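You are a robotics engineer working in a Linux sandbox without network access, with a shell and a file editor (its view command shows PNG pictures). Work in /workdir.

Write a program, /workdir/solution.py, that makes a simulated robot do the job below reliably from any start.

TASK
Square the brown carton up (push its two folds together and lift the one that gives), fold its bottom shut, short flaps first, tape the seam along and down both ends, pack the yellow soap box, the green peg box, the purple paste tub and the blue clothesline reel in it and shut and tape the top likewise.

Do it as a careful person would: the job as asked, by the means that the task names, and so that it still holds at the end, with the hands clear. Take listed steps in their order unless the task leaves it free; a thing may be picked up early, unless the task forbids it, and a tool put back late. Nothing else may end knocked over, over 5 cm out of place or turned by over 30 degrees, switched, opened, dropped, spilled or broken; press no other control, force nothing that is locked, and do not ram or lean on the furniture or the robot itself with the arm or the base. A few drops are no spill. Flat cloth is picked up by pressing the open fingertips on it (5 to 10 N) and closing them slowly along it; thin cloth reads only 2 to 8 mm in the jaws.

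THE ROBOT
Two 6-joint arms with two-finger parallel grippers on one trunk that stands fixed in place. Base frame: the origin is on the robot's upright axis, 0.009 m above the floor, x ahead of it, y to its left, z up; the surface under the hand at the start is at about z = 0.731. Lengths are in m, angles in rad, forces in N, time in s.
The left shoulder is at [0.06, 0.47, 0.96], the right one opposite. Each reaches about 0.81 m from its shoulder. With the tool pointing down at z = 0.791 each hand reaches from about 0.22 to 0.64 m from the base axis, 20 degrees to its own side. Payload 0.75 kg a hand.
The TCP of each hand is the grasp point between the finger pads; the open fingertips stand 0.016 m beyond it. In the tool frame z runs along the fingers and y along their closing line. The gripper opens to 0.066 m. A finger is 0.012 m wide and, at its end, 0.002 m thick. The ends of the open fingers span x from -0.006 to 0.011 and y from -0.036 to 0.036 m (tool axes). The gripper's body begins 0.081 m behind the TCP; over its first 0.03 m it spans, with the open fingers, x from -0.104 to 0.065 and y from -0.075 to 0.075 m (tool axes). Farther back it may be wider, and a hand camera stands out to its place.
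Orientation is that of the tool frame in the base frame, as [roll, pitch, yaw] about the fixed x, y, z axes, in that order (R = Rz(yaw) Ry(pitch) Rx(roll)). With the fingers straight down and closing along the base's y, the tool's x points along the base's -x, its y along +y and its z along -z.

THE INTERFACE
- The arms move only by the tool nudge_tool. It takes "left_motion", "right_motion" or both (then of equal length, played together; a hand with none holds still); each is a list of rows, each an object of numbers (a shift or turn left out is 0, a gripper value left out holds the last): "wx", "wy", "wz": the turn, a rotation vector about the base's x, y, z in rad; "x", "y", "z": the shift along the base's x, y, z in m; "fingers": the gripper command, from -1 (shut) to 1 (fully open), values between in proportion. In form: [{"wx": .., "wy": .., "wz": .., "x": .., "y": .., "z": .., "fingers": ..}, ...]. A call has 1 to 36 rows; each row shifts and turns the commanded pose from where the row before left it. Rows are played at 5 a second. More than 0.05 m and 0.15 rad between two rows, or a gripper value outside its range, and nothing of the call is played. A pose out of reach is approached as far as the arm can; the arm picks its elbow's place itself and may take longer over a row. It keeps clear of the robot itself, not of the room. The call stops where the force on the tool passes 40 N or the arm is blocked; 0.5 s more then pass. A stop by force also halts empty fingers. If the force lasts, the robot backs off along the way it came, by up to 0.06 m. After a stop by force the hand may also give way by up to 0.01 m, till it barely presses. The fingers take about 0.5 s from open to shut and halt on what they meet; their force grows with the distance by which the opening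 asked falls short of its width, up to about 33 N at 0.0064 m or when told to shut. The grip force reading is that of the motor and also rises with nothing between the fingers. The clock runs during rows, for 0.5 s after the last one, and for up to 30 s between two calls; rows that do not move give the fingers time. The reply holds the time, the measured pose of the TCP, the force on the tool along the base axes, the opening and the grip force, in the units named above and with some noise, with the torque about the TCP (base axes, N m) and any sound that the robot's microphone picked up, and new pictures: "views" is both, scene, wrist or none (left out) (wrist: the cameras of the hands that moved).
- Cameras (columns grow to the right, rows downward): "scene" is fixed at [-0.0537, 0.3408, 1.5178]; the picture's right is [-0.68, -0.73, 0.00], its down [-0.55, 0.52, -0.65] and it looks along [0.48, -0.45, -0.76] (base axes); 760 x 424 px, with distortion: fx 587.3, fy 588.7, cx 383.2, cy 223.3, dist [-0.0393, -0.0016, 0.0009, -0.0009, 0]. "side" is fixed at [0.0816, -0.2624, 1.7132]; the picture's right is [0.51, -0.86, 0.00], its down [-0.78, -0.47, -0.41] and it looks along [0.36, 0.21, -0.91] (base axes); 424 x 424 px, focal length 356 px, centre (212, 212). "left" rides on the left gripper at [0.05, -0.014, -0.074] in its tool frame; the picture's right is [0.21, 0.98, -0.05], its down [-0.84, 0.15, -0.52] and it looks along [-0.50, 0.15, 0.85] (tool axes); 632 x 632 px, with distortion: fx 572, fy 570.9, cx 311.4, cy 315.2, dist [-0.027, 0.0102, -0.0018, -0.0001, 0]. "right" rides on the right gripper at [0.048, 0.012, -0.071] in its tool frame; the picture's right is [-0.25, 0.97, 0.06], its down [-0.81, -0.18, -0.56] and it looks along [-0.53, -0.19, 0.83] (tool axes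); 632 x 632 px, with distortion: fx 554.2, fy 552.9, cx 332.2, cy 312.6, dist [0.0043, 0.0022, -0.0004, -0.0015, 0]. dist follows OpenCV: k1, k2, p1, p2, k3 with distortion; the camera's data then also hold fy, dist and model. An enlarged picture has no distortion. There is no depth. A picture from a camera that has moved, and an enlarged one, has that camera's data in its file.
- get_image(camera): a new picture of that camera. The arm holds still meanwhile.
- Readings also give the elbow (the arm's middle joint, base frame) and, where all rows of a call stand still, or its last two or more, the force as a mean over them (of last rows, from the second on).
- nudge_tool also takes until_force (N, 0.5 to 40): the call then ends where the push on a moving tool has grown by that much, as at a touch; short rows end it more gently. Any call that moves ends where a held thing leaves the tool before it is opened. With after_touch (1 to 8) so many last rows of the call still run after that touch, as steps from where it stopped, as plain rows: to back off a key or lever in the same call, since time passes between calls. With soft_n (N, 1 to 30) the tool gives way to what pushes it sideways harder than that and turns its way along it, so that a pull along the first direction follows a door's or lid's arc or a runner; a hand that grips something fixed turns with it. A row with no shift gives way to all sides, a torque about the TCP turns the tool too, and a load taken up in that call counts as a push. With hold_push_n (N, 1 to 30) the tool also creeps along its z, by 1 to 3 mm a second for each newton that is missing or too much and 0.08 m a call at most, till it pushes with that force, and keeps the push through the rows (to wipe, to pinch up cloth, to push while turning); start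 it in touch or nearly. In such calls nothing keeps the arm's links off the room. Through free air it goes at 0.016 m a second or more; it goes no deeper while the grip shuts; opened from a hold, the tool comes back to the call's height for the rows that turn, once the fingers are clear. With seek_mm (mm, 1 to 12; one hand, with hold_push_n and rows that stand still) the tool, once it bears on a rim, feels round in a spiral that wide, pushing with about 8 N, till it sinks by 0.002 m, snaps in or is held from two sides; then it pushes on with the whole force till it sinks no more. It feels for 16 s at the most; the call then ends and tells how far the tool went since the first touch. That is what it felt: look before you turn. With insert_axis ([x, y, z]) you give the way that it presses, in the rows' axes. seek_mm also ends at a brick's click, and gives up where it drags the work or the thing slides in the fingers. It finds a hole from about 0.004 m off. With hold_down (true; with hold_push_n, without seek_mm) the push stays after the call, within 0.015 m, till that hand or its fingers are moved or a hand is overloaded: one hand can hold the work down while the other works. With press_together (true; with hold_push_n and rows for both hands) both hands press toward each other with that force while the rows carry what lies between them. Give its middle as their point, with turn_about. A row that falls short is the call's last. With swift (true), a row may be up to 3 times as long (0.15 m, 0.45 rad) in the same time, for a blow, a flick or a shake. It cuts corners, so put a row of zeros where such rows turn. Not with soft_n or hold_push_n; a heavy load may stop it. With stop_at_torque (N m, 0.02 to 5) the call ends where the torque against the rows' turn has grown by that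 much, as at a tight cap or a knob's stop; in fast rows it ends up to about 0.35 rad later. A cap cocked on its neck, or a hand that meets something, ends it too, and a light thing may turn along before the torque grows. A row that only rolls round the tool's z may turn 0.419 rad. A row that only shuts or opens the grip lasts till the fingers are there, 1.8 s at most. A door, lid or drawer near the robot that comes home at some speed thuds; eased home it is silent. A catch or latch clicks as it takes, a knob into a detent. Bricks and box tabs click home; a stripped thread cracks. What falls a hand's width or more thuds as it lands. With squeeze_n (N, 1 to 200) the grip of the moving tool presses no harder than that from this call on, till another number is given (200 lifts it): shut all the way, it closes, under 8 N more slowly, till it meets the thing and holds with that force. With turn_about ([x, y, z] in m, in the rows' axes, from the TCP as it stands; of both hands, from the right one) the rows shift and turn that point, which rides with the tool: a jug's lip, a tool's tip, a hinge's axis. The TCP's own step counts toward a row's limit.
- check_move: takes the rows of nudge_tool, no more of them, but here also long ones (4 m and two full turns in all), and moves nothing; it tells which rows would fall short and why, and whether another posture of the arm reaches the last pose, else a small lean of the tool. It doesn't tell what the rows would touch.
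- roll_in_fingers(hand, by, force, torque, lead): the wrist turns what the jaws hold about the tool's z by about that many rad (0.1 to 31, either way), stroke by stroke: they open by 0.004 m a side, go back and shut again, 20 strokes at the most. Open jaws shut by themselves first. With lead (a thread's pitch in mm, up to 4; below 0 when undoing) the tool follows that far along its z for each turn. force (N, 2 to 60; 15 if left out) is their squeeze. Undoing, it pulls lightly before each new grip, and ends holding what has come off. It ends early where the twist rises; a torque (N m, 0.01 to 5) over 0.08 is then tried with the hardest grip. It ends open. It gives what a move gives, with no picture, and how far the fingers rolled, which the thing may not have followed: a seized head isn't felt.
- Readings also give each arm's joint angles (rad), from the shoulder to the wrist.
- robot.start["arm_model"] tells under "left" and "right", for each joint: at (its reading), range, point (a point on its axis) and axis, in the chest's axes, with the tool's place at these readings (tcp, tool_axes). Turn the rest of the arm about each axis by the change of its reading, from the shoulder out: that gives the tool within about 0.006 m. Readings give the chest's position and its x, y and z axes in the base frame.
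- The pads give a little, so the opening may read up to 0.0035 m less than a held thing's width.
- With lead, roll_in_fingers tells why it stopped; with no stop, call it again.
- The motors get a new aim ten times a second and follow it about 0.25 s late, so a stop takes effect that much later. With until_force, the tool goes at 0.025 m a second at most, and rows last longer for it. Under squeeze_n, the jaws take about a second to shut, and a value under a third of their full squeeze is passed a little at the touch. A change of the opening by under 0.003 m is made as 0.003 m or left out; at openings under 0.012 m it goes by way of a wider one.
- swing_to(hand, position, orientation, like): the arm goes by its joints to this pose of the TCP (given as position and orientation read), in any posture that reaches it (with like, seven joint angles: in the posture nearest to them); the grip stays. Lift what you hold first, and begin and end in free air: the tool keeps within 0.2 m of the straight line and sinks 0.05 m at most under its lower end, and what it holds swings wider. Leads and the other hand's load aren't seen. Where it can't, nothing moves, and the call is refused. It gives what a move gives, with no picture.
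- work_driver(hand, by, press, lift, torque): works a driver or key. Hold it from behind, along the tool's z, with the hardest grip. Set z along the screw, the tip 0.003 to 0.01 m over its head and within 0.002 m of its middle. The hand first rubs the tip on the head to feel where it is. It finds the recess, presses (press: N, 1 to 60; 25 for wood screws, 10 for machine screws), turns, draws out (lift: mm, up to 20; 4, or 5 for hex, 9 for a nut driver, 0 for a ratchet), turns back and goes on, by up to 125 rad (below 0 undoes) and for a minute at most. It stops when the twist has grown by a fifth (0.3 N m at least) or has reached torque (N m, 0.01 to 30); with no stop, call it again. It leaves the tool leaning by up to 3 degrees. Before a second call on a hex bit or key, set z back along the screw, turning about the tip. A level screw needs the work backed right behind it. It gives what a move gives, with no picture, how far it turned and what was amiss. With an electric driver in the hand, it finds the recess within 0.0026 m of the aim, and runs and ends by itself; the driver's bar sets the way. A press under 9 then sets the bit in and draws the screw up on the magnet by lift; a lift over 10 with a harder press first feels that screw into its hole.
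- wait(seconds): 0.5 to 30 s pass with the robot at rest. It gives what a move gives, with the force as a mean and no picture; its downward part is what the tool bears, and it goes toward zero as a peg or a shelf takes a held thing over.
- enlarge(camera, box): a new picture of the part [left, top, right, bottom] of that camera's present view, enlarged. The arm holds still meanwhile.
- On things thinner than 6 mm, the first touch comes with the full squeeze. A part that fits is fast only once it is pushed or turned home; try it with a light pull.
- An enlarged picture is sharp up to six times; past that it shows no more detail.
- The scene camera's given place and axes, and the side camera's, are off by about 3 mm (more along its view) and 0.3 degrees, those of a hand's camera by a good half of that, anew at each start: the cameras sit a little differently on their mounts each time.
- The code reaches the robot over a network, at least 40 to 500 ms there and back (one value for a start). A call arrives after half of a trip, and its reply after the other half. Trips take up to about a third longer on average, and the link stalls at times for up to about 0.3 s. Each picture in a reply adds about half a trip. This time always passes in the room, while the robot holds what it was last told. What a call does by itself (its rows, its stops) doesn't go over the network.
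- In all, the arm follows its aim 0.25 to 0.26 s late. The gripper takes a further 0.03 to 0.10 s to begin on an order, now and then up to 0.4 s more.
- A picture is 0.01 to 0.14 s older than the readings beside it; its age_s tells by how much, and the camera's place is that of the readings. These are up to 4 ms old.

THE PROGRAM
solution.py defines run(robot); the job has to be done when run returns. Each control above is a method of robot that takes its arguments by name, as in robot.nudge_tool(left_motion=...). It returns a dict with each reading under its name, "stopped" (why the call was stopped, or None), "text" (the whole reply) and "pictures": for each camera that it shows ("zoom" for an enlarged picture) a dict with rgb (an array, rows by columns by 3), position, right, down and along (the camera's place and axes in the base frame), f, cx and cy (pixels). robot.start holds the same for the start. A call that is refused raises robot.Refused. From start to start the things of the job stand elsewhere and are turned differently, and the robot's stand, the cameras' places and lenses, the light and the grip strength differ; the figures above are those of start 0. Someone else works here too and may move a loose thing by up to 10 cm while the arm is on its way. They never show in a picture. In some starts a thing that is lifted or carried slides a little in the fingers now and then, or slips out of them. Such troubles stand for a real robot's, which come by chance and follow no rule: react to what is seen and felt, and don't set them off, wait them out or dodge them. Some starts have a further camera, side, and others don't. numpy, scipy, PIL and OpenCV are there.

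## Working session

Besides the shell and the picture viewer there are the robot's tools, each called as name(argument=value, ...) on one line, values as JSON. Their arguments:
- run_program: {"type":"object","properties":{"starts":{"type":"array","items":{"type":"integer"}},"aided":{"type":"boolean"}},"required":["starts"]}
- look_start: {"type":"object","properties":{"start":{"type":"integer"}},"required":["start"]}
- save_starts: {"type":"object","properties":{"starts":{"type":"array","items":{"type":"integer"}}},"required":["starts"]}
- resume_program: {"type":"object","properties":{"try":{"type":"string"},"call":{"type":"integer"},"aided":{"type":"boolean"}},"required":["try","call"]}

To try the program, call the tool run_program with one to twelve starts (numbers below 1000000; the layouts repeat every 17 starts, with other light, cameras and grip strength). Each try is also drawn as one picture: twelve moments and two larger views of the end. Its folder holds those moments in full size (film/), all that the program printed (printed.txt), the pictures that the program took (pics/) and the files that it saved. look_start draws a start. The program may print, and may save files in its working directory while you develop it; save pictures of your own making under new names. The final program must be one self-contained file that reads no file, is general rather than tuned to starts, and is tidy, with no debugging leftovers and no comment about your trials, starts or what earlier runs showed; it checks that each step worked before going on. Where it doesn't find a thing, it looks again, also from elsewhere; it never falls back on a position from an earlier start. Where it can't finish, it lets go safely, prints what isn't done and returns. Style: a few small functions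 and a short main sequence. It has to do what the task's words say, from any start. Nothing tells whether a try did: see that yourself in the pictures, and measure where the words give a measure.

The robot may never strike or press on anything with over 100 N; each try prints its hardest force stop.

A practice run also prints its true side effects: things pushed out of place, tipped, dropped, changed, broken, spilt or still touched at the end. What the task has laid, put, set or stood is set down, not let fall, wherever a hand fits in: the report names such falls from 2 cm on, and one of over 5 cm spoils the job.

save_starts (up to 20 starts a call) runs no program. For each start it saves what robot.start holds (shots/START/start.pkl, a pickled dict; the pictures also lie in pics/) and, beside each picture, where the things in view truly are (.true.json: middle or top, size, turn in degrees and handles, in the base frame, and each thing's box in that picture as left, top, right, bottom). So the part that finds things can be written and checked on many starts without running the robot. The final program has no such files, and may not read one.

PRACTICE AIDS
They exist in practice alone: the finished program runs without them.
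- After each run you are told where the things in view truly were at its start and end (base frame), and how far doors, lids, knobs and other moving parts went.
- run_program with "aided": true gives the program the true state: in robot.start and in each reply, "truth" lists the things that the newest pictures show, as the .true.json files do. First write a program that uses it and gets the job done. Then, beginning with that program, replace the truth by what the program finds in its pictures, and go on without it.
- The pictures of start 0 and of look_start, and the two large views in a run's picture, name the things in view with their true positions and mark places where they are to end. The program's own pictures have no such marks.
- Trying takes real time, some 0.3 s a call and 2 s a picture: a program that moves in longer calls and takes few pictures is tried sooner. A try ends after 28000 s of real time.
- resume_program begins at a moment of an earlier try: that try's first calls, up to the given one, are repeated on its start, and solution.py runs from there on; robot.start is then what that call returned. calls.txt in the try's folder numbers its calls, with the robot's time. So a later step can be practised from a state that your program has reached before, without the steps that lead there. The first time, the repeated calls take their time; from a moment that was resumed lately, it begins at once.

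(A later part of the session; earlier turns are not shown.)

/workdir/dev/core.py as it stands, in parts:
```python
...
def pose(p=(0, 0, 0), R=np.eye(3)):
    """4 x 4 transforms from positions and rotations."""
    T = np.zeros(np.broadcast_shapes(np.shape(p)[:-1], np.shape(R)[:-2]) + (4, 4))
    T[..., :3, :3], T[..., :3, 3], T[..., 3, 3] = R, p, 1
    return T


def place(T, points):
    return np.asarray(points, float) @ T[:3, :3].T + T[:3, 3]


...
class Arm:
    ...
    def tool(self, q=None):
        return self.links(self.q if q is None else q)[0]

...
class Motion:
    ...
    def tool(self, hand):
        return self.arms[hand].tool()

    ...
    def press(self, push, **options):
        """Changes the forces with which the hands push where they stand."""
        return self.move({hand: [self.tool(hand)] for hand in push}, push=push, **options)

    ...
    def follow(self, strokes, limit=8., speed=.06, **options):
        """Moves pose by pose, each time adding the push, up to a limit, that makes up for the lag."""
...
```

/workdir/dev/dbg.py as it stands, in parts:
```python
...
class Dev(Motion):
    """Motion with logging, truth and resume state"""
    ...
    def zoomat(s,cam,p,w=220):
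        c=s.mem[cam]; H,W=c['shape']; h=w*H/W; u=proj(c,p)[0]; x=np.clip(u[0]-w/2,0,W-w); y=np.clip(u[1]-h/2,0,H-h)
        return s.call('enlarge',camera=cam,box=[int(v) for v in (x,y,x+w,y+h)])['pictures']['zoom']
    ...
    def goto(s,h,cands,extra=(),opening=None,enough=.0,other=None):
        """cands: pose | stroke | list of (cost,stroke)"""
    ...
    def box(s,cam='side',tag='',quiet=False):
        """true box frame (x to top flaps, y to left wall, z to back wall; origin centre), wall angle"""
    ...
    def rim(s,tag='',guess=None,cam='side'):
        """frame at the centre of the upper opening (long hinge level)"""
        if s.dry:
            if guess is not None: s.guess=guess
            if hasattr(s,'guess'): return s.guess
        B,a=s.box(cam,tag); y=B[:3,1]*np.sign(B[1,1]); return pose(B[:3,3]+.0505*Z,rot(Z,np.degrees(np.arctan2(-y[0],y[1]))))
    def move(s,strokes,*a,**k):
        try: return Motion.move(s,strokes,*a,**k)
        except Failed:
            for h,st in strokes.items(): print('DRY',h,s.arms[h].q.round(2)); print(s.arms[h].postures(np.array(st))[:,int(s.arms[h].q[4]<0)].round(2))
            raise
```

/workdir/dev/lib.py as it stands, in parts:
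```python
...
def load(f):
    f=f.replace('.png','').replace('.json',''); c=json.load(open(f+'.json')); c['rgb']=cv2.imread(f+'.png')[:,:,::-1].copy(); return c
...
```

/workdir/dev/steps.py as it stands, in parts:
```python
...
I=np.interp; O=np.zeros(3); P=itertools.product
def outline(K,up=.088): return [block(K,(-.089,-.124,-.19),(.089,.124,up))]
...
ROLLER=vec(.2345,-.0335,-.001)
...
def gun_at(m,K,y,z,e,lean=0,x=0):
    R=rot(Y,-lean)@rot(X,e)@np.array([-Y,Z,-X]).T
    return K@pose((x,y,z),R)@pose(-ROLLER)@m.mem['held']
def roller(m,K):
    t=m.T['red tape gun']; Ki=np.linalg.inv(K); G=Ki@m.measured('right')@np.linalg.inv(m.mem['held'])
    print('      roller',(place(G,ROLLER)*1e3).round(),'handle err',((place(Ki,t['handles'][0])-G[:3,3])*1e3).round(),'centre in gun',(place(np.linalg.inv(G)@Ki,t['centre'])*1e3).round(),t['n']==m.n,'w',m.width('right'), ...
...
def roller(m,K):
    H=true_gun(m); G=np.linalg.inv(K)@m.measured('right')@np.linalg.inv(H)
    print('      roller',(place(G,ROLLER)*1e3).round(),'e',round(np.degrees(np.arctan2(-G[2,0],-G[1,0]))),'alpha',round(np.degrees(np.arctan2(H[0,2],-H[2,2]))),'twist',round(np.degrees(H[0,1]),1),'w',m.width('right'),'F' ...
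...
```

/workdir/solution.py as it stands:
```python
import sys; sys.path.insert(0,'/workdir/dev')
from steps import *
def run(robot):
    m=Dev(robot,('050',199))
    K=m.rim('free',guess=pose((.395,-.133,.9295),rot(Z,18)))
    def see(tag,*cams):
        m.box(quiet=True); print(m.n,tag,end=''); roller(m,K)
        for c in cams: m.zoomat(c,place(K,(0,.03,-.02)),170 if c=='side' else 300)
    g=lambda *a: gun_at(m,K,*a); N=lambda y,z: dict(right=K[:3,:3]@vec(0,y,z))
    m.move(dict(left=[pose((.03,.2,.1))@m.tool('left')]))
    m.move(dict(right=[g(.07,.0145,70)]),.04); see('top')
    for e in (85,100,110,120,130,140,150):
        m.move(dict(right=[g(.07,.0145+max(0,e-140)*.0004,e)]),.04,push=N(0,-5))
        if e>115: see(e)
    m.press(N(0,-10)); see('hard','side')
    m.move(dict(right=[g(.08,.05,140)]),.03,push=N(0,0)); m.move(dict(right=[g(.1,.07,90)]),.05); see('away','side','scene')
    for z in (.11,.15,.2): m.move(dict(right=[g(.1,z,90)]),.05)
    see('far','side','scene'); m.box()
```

```bash
cd /workdir && sed -i 's/g(.07,.0145,70)/g(.1,.0145,70)/; s/g(.07,.0145+max(0,e-140)\*.0004,e)/g(.1,.0155+max(0,e-140)*.0004,e,I(e,(100,140),(0,-14)))/; s/g(.08,.05,140)/g(.11,.05,140,-14)/' solution.py && dev/d 5 050 199
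```

```text
DRY right [ 0.76 -0.08  2.06  1.84 -0.18  2.16]
[[ 0.67 -0.07  2.14  0.92 -0.06 -3.05]]
  File "/workdir/dev/dry.py", line 37, in <module>
    runpy.run_path('/workdir/solution.py')['run'](Fake(int(sys.argv[1]),sys.argv[2:] or None))
  File "/workdir/solution.py", line 13, in run
    raise Failed('a pose is out of reach')
core.Failed: a pose is out of reach
```

```bash
cd /workdir && python3 - <<'E'
s=open('solution.py').read()
a=s.index("    m.move(dict(right=[g(.1,.0145,70)")
s=s[:a]+'''    m.move(dict(right=[g(.04,.0145,70)]),.04); see('top')
    m.move(dict(right=[g(.05,.06,70)]),.04,push=N(0,0))
    m.goto('right',[g(.045,.06,115),g(.045,.0145,115),g(.045,.0145,155)],outline(K,.005)); see('again','scene')
    m.follow(dict(right=[g(.045,.03,115),g(.045,.018,115)]),3); b=m.arms['right'].push.copy()
    for e in (115,125,135,145,155):
        m.move(dict(right=[g(.045,.0145+max(0,e-140)*.0004,e)]),.04,push=dict(right=b-5*Z)); see(e)
    m.press(dict(right=b-10*Z)); see('hard','side')
    m.move(dict(right=[g(.06,.02,155)]),.03); see('drag')
    m.move(dict(right=[g(.07,.06,140)]),.03,push=N(0,0)); see('away','side','scene')
    for z in (.11,.16,.22): m.move(dict(right=[g(.07,z,140)]),.05)
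    see('far','scene'); m.box()
'''
open('solution.py','w').write(s)
E
dev/d 5 050 199
```

```text
[[ 0.8  -0.25  2.03 -1.2   0.33 -1.39]
 [ 0.8  -0.2   2.15 -1.68  0.31 -0.89]
 [ 0.41  0.01  2.47  2.82  0.79  1.36]]
  File "/workdir/dev/dry.py", line 37, in <module>
    runpy.run_path('/workdir/solution.py')['run'](Fake(int(sys.argv[1]),sys.argv[2:] or None))
  File "/workdir/solution.py", line 13, in run
    m.goto('right',[g(.045,.06,115),g(.045,.0145,115),g(.045,.0145,155)],outline(K,.005)); see('again','scene')
  File "/workdir/dev/dbg.py", line 70, in goto
    raise Failed('unreachable '+h)
core.Failed: unreachable right
```

```bash
cd /workdir && python3 - <<'E'
s=open('solution.py').read()
s=s.replace("    m.goto('right',[g(.045","    g=lambda y,z,e: gun_at(m,K,y,z,e,I(e,(115,150),(-3,-16)))\n    m.goto('right',[g(.045").replace("155","152").replace(".045",".055").replace("g(.04,","g(.05,").replace("g(.06,.02","g(.07,.02")
open('solution.py','w').write(s)
E
dev/d 5 050 199
```

```text
[[ 0.81 -0.21  1.96 -1.    0.37 -1.58]
 [ 0.81 -0.17  2.08 -1.41  0.32 -1.14]
 [ 0.45 -0.06  2.29  2.42  0.29  1.81]]
  File "/workdir/dev/dry.py", line 37, in <module>
    runpy.run_path('/workdir/solution.py')['run'](Fake(int(sys.argv[1]),sys.argv[2:] or None))
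  File "/workdir/solution.py", line 14, in run
    m.goto('right',[g(.055,.06,115),g(.055,.0145,115),g(.055,.0145,152)],outline(K,.005)); see('again','scene')
  File "/workdir/dev/dbg.py", line 70, in goto
    raise Failed('unreachable '+h)
core.Failed: unreachable right
```

```bash
cd /workdir && python3 - <<'E'
s=open('solution.py').read()
a=s.index("    m.move(dict(right=[g(.05,.0145,70)")
s=s[:a]+'''    m.move(dict(right=[g(-.015,.0145,100)]),.04); see(100)
    m.move(dict(right=[g(-.015,.06,100)]),.04,push=N(0,0))
    m.goto('right',[g(-.015,.06,141),g(-.015,.0145,141),g(-.015,.0145,155)],outline(K,.005)); see('again','scene')
    m.follow(dict(right=[g(-.015,.03,141),g(-.015,.018,141)]),3); b=m.arms['right'].push.copy()
    for e in (141,148,155):
        m.move(dict(right=[g(-.015,.0145+max(0,e-140)*.0004,e)]),.04,push=dict(right=b-5*Z)); see(e)
    m.press(dict(right=b-9*Z)); see('hard','side')
    m.move(dict(right=[g(0,.02,155)]),.03); see('drag')
    m.move(dict(right=[g(0,.06,150)]),.03,push=N(0,0)); see('away','side','scene')
    for z in (.11,.16,.22): m.move(dict(right=[g(0,z,150)]),.05)
    see('far','scene'); m.box()
'''
open('solution.py','w').write(s)
E
dev/d 5 050 199
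```

```text
   goto right cand [0] cost 0.04 [ 0.27 -0.25  2.32  2.24  0.41  1.71] [0.16 0.02 2.47 2.5  0.86 1.54] gap 0.131
```

resume_program(try="050_start5", call=199, aided=true)

```text
start 5: the program ran to its end; ended at 608 s after 32 calls; force stops 0; side effects: parcel gun is still touched; picture: runs/051_start5/film.png
truly, at the start (base frame, m): brown carton middle [0.429, -0.085, 0.744], turned -92.0 degrees; yellow soap box middle [0.455, 0.213, 0.772], turned 85.0 degrees; brown carton inside top [0.385, -0.084, 0.831], turned -92.0 degrees; green peg box middle [0.558, 0.206, 0.774], turned -37.0 degrees; purple paste tub middle [0.629, 0.265, 0.774], turned 51.0 degrees; blue clothesline reel middle [0.656, 0.163, 0.774], turned 21.0 degrees; goods board middle [0.553, 0.207, 0.749], turned -85.0 degrees; brown carton left bottom flap middle [0.341, -0.047, 0.751], turned to 0.0 degrees (shut 90.0, open 0.0); brown carton front bottom flap middle [0.336, -0.082, 0.744], turned to 0.0 degrees (shut 90.0, open 0.0); brown carton back bottom flap middle [0.329, -0.252, 0.754], turned to 0.0 degrees (shut 90.0, open 0.0); brown carton left wall middle [0.431, -0.05, 0.751], turned to 2.0 degrees (shut 90.0, open 0.0); brown carton right bottom flap middle [0.332, -0.287, 0.747], turned to -0.0 degrees (shut 90.0, open 0.0); brown carton back wall middle [0.423, -0.255, 0.754], turned to 178.0 degrees (shut 90.0, open 0.0); brown carton left top flap middle [0.52, -0.054, 0.751], turned to 0.0 degrees (shut 90.0, open 0.0); brown carton front top flap middle [0.523, -0.089, 0.744], turned to 0.0 degrees (shut 90.0, open 0.0); brown carton back top flap middle [0.517, -0.259, 0.754], turned to 0.0 degrees (shut 90.0, open 0.0)
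truly, at the end (base frame, m): brown carton middle [0.283, -0.111, 0.879], turned -71.0 degrees; yellow soap box middle [0.455, 0.213, 0.772], turned 85.0 degrees; brown carton inside top [0.365, -0.082, 0.923], turned -71.0 degrees; green peg box middle [0.558, 0.206, 0.774], turned -37.0 degrees; purple paste tub middle [0.629, 0.265, 0.774], turned 51.0 degrees; blue clothesline reel middle [0.656, 0.163, 0.774], turned 21.0 degrees; red tape gun middle [0.441, -0.277, 1.181], turned 110.0 degrees; brown carton left bottom flap middle [0.338, -0.011, 0.922], turned to 94.6 degrees (shut 90.0, open 0.0); brown carton left wall middle [0.325, 0.03, 0.879], turned to 87.8 degrees (shut 90.0, open 0.0); brown carton back bottom flap middle [0.408, -0.074, 0.929], turned to 90.4 degrees (shut 90.0, open 0.0); brown carton back wall middle [0.449, -0.059, 0.879], turned to 92.2 degrees (shut 90.0, open 0.0); brown carton front bottom flap middle [0.324, -0.097, 0.929], turned to 90.3 degrees (shut 90.0, open 0.0); brown carton right bottom flap middle [0.394, -0.159, 0.922], turned to 94.3 degrees (shut 90.0, open 0.0); brown carton right wall middle [0.407, -0.2, 0.879], turned to 87.8 degrees (shut 90.0, open 0.0); goods board middle [0.553, 0.207, 0.749], turned -85.0 degrees; brown carton back top flap middle [0.45, -0.059, 0.785], turned to -1.2 degrees (shut 90.0, open 0.0)
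truly, parts that move: brown carton left bottom flap turns from 90 (shut) to 0 (open) degrees: 0 at the start, 0 to 94.7 on the way, 94.6 at the end; brown carton front bottom flap turns from 90 (shut) to 0 (open) degrees: 0 at the start, 0 to 90.4 on the way, 90.3 at the end; brown carton back bottom flap turns from 90 (shut) to 0 (open) degrees: 0 at the start, 0 to 90.4 on the way, 90.4 at the end; brown carton left wall turns from 90 (shut) to 0 (open) degrees: 2 at the start, 2 to 87.8 on the way, 87.8 at the end; brown carton right bottom flap turns from 90 (shut) to 0 (open) degrees: -0 at the start, -0 to 94.3 on the way, 94.3 at the end; brown carton back wall turns from 90 (shut) to 0 (open) degrees: 178 at the start, 92.2 to 178 on the way, 92.2 at the end; brown carton left top flap turns from 90 (shut) to 0 (open) degrees: 0 at the start, 0 to 0 on the way, -0 at the end; brown carton front top flap turns from 90 (shut) to 0 (open) degrees: 0 at the start, 0 to 0.9 on the way, 0.9 at the end
   200 free a 87.7 [ 396 -133  879] yaw18 tilt0 B: f90 b90 l95 r94 T: f1 b0 l-0 | l[ -1 104  46] P[0 0 0] r[ 24  15 188] P[-1  2 -5]
203 100      roller [-2. -7. 13.] e 101 alpha 20 twist -0.2 w 0.0218 F [4. 3. 0.]
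   [206] TXT None ['heard: snap']
207 again      roller [  3. -17.  67.] e 141 alpha 21 twist -0.1 w 0.0218 F [ 1.  1. -2.]
212 141      roller [  2. -19.  33.] e 142 alpha 19 twist -0.5 w 0.0218 F [ 1. -1. 14.]
214 148      roller [  2. -26.  48.] e 151 alpha 17 twist -2.9 w 0.0224 F [ 1. -3. 15.]
216 155      roller [ -1. -27.  67.] e 165 alpha 16 twist -9.2 w 0.0241 F [ 1. -5. 13.]
218 hard      roller [ -0. -31.  72.] e 168 alpha 16 twist -12.7 w 0.0252 F [ 3. -5. 14.]
221 drag      roller [ -6. -13.  77.] e 171 alpha 15 twist -15.9 w 0.026 F [ 4. -7. 12.]
223 away      roller [-5. -6. 62.] e 149 alpha 18 twist 1.6 w 0.0221 F [-0. -0. -9.]
229 far      roller [ -5.  -6. 219.] e 148 alpha 19 twist 2.1 w 0.0221 F [-0. -0. -6.]
   231  a 87.8 [366 -85 879] yaw19 tilt0 B: f90 b90 l95 r94 T: b-1 | l[108 229 146] P[0 0 0] r[  32 -221  286] P[0 0 0]
```

```bash
cd /workdir && dev/m 3 .8 '*zoom*.png'
```

```text
(no output)
```

View /workdir/pics/a.png

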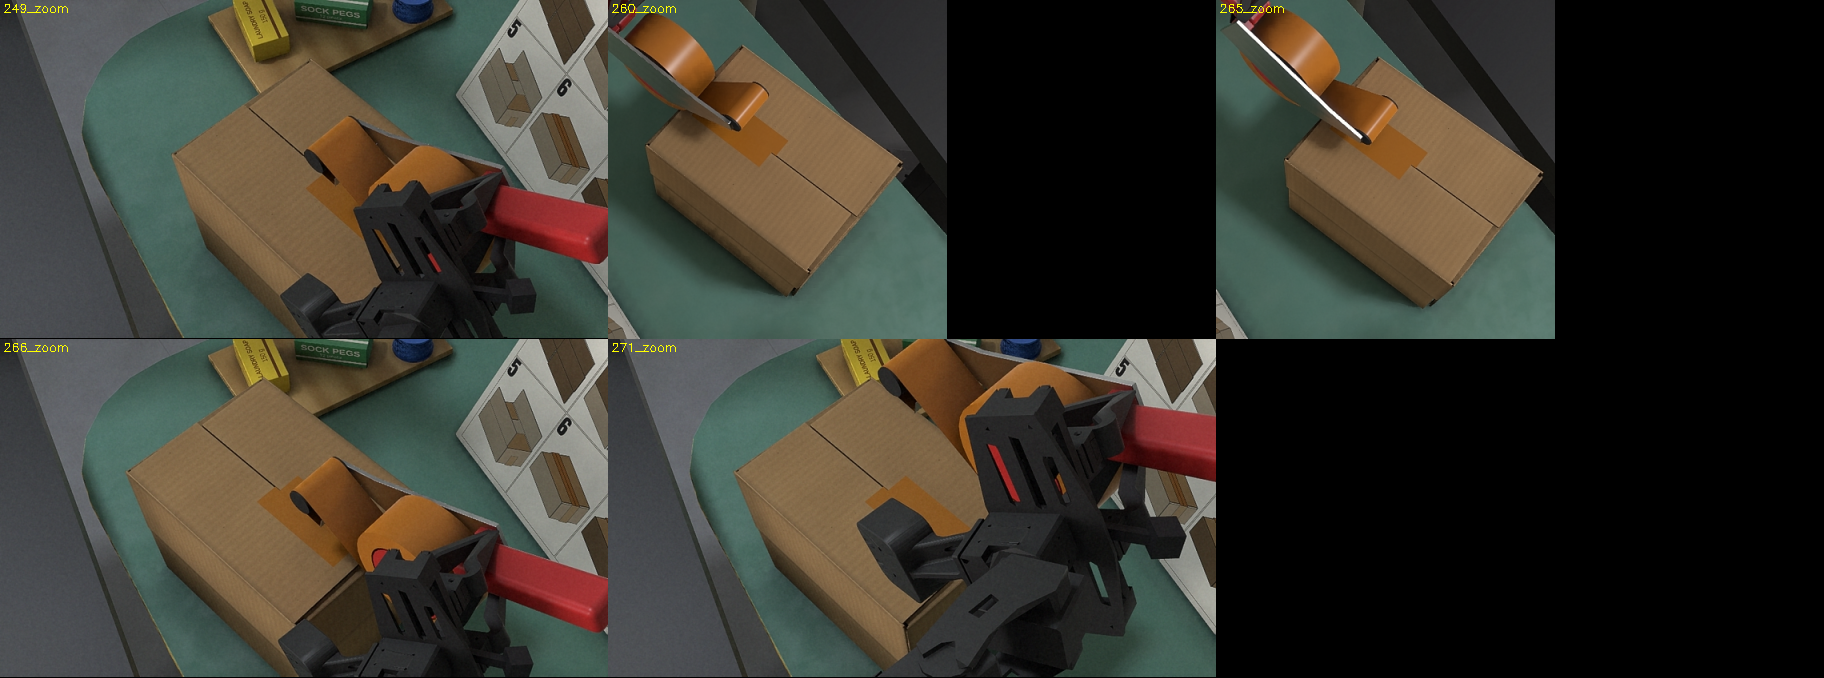

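```bash
cd /workdir && python3 - <<'E'
import sys,pickle,glob; sys.path.insert(0,'dev')
from steps import *
K=pose((.396,-.133,.9295),rot(Z,18))
for n in (203,204,205,206,207):
    d=pickle.load(open(f'runs/051_start5/st/{n}.pkl','rb')); A=Arm('right'); A.__dict__.update(d['arms']['right'])
    G=np.linalg.inv(K)@A.tool()@np.linalg.inv(d['mem']['held']); print(n,d['reply']['t'],place(G,ROLLER),G[:3,0],G[:3,2],[k for k in d['reply']] if n==206 else '')
E
sed -n 203,208p runs/051*/calls.txt
cat > solution.py <<'E'
import sys; sys.path.insert(0,'/workdir/dev')
from steps import *
def run(robot):
    m=Dev(robot,('050',199))
    K=m.rim('free',guess=pose((.395,-.133,.9295),rot(Z,18)))
    def see(tag,*cams):
        m.box(quiet=True); print(m.n,tag,end=''); roller(m,K)
        for c in cams: m.zoomat(c,place(K,(0,.03,-.02)),170 if c=='side' else 300)
    g=lambda *a: gun_at(m,K,*a); N=lambda y,z: dict(right=K[:3,:3]@vec(0,y,z))
    def until(steps):
        for s in steps:
            m.move(dict(right=[g(*s)]),.05,push=N(0,0))
            if 'snap' in m.reply['text']: return see(('SNAP',s))
        see('no snap')
    m.move(dict(left=[pose((.03,.2,.1))@m.tool('left')]))
    until([(-.015,z,70) for z in np.arange(.03,.2,.015)]); see('up','scene')
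    m.move(dict(right=[g(0,.04,70)])); m.follow(dict(right=[g(0,.025,70),g(0,.0145,70)]),3); m.press(N(0,-6)); see('down'); m.move(dict(right=[g(.05,.0145,70)]),.04); see('laid','scene')
    until([(.05,.04,70)]+[(.05,.04,e) for e in range(76,120,6)]); see('tilted','scene')
    m.move(dict(right=[g(.11,.04,80)])); m.follow(dict(right=[g(.11,.025,80),g(.11,.0145,80)]),3); m.press(N(0,-6)); see('down'); m.move(dict(right=[g(.065,.0145,80)]),.04); see('reverse')
    until([(.065,.05,80),(.065,.08,80)]); see('end','scene','side')
E
dev/d 5 050 199
```

```text
203 579.2 [-0.0004 -0.0146  0.0146] [-0.0004  0.1736 -0.9848] [-1.     -0.0022  0.    ] 
204 581.5 [-0.0004 -0.0146  0.0601] [-0.0004  0.1736 -0.9848] [-1.     -0.0022  0.    ] 
205 582.4 [-0.0004 -0.0146  0.0601] [-0.0004  0.1736 -0.9848] [-1.     -0.0022  0.    ] 
206 585.9 [-0.0004 -0.0146  0.0601] [-0.0017  0.7771 -0.6293] [-1.     -0.0022  0.    ] ['stopped', 'text', 't', 'left_position', 'left_orientation', 'left_ft_force', 'left_torque', 'left_grip_width', 'left_finger_force', 'left_joint angles', 'left_elbow', 'right_position', 'right_orientation', 'right_ft_force', 'right_torque', 'right_grip_width', 'right_finger_force', 'right_joint angles', 'right_elbow', "right joints allow a turn about the tool's z of", 'chest position', 'chest axes', 'heard', 'truth']
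207 585.9 [-0.0004 -0.0146  0.0601] [-0.0017  0.7771 -0.6293] [-1.     -0.0022  0.    ] 
203 579.4 s get_image
204 581.5 s nudge_tool
205 582.4 s swing_to
206 585.9 s nudge_tool
207 586.1 s get_image
208 586.5 s enlarge
```

resume_program(try="050_start5", call=199, aided=true)

```text
start 5: the program ran to its end; ended at 616 s after 44 calls; force stops 0; side effects: parcel gun is still touched; picture: runs/052_start5/film.png
truly, at the start (base frame, m): brown carton middle [0.429, -0.085, 0.744], turned -92.0 degrees; yellow soap box middle [0.455, 0.213, 0.772], turned 85.0 degrees; brown carton inside top [0.385, -0.084, 0.831], turned -92.0 degrees; green peg box middle [0.558, 0.206, 0.774], turned -37.0 degrees; purple paste tub middle [0.629, 0.265, 0.774], turned 51.0 degrees; blue clothesline reel middle [0.656, 0.163, 0.774], turned 21.0 degrees; goods board middle [0.553, 0.207, 0.749], turned -85.0 degrees; brown carton left bottom flap middle [0.341, -0.047, 0.751], turned to 0.0 degrees (shut 90.0, open 0.0); brown carton front bottom flap middle [0.336, -0.082, 0.744], turned to 0.0 degrees (shut 90.0, open 0.0); brown carton back bottom flap middle [0.329, -0.252, 0.754], turned to 0.0 degrees (shut 90.0, open 0.0); brown carton left wall middle [0.431, -0.05, 0.751], turned to 2.0 degrees (shut 90.0, open 0.0); brown carton right bottom flap middle [0.332, -0.287, 0.747], turned to -0.0 degrees (shut 90.0, open 0.0); brown carton back wall middle [0.423, -0.255, 0.754], turned to 178.0 degrees (shut 90.0, open 0.0); brown carton left top flap middle [0.52, -0.054, 0.751], turned to 0.0 degrees (shut 90.0, open 0.0); brown carton front top flap middle [0.523, -0.089, 0.744], turned to 0.0 degrees (shut 90.0, open 0.0); brown carton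 back top flap middle [0.517, -0.259, 0.754], turned to 0.0 degrees (shut 90.0, open 0.0)
truly, at the end (base frame, m): brown carton middle [0.312, -0.157, 0.879], turned -72.0 degrees; yellow soap box middle [0.455, 0.213, 0.772], turned 85.0 degrees; brown carton inside top [0.394, -0.13, 0.923], turned -72.0 degrees; green peg box middle [0.558, 0.206, 0.774], turned -37.0 degrees; purple paste tub middle [0.629, 0.265, 0.774], turned 51.0 degrees; blue clothesline reel middle [0.656, 0.163, 0.774], turned 21.0 degrees; red tape gun middle [0.384, -0.094, 1.158], turned -76.0 degrees; brown carton left bottom flap middle [0.37, -0.059, 0.922], turned to 94.7 degrees (shut 90.0, open 0.0); brown carton back bottom flap middle [0.438, -0.123, 0.929], turned to 90.4 degrees (shut 90.0, open 0.0); brown carton front bottom flap middle [0.353, -0.144, 0.929], turned to 90.3 degrees (shut 90.0, open 0.0); brown carton left wall middle [0.358, -0.017, 0.879], turned to 87.7 degrees (shut 90.0, open 0.0); brown carton right bottom flap middle [0.421, -0.208, 0.922], turned to 94.3 degrees (shut 90.0, open 0.0); brown carton back wall middle [0.479, -0.109, 0.879], turned to 92.3 degrees (shut 90.0, open 0.0); brown carton left top flap middle [0.358, -0.017, 0.789], turned to -0.0 degrees (shut 90.0, open 0.0); brown carton right wall middle [0.433, -0.249, 0.879], turned to 87.7 degrees (shut 90.0, open 0.0); goods board middle [0.553, 0.207, 0.749], turned -85.0 degrees
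truly, parts that move: brown carton left bottom flap turns from 90 (shut) to 0 (open) degrees: 0 at the start, 0 to 94.7 on the way, 94.7 at the end; brown carton front bottom flap turns from 90 (shut) to 0 (open) degrees: 0 at the start, 0 to 90.4 on the way, 90.3 at the end; brown carton back bottom flap turns from 90 (shut) to 0 (open) degrees: 0 at the start, 0 to 90.4 on the way, 90.4 at the end; brown carton left wall turns from 90 (shut) to 0 (open) degrees: 2 at the start, 2 to 87.7 on the way, 87.7 at the end; brown carton right bottom flap turns from 90 (shut) to 0 (open) degrees: -0 at the start, -0 to 94.3 on the way, 94.3 at the end; brown carton back wall turns from 90 (shut) to 0 (open) degrees: 178 at the start, 92.3 to 178 on the way, 92.3 at the end; brown carton left top flap turns from 90 (shut) to 0 (open) degrees: 0 at the start, 0 to 0 on the way, -0 at the end; brown carton front top flap turns from 90 (shut) to 0 (open) degrees: 0 at the start, 0 to 0.9 on the way, 0.9 at the end
   200 free a 87.7 [ 396 -133  879] yaw18 tilt0 B: f90 b90 l95 r94 T: f1 b0 l-0 | l[ -1 104  46] P[0 0 0] r[ 24  15 188] P[-1  2 -5]
   [207] TXT None ['heard: snap']
208 ('SNAP', (-0.015, np.float64(0.105), 70))      roller [  4. -15. 104.] e 70 alpha 20 twist 0.4 w 0.0218 F [-0. -0. -7.]
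209 up      roller [  4. -15. 104.] e 70 alpha 20 twist 0.4 w 0.0218 F [-0. -0. -7.]
   [214] TXT None ['heard: rip']
215 down      roller [ 2.  0. 14.] e 70 alpha 20 twist 0.4 w 0.0218 F [-1. -1.  4.]
   [216] TXT None ['heard: rip, rip']
217 laid      roller [-0. 47. 14.] e 70 alpha 19 twist 0.2 w 0.0218 F [-3. -5. -1.]
228 no snap      roller [ 1. 50. 46.] e 118 alpha 20 twist 0.5 w 0.0218 F [ 5.  3. -2.]
229 tilted      roller [ 1. 50. 46.] e 118 alpha 20 twist 0.5 w 0.0218 F [ 5.  3. -2.]
   [234] TXT None ['heard: snap, rip']
235 down      roller [ -2. 110.  14.] e 80 alpha 19 twist 0.0 w 0.0218 F [-2. -2.  2.]
   [236] TXT None ['heard: rip']
237 reverse      roller [ 2. 70. 14.] e 81 alpha 20 twist 0.1 w 0.0218 F [3. 5. 3.]
240 no snap      roller [ 0. 66. 82.] e 80 alpha 20 twist 0.2 w 0.0218 F [ 0. -0. -8.]
241 end      roller [ 0. 66. 82.] e 80 alpha 20 twist 0.2 w 0.0218 F [ 0. -0. -8.]
```

```bash
cd /workdir && dev/m 3 .8 '*zoom*.png'
```

```text
(no output)
```

View /workdir/pics/a.png

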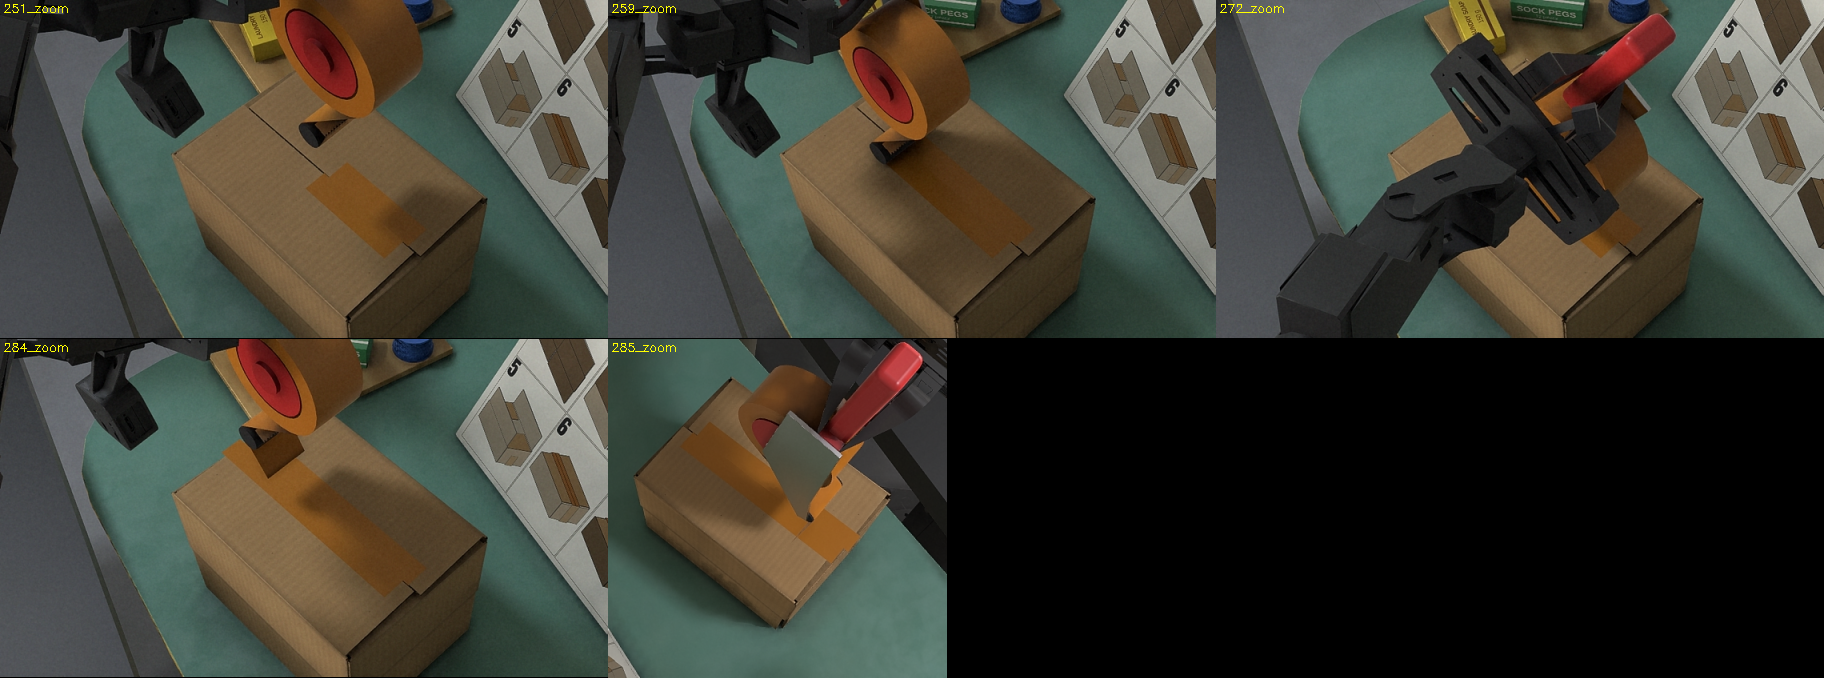

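```bash
cd /workdir; ls; ls dev; wc -l dev/*.py solution.py
```

```text
dev
pics
runs
shots
solution.py
start0
__pycache__
calan.py
calfit.py
core.py
d
dbg.py
dq.py
dry.py
lib.py
m
mont.py
sagfit.py
steps.py
   45 dev/calan.py
   23 dev/calfit.py
  387 dev/core.py
  113 dev/dbg.py
    7 dev/dq.py
   37 dev/dry.py
  145 dev/lib.py
   11 dev/mont.py
   23 dev/sagfit.py
   96 dev/steps.py
   20 solution.py
  907 total
```

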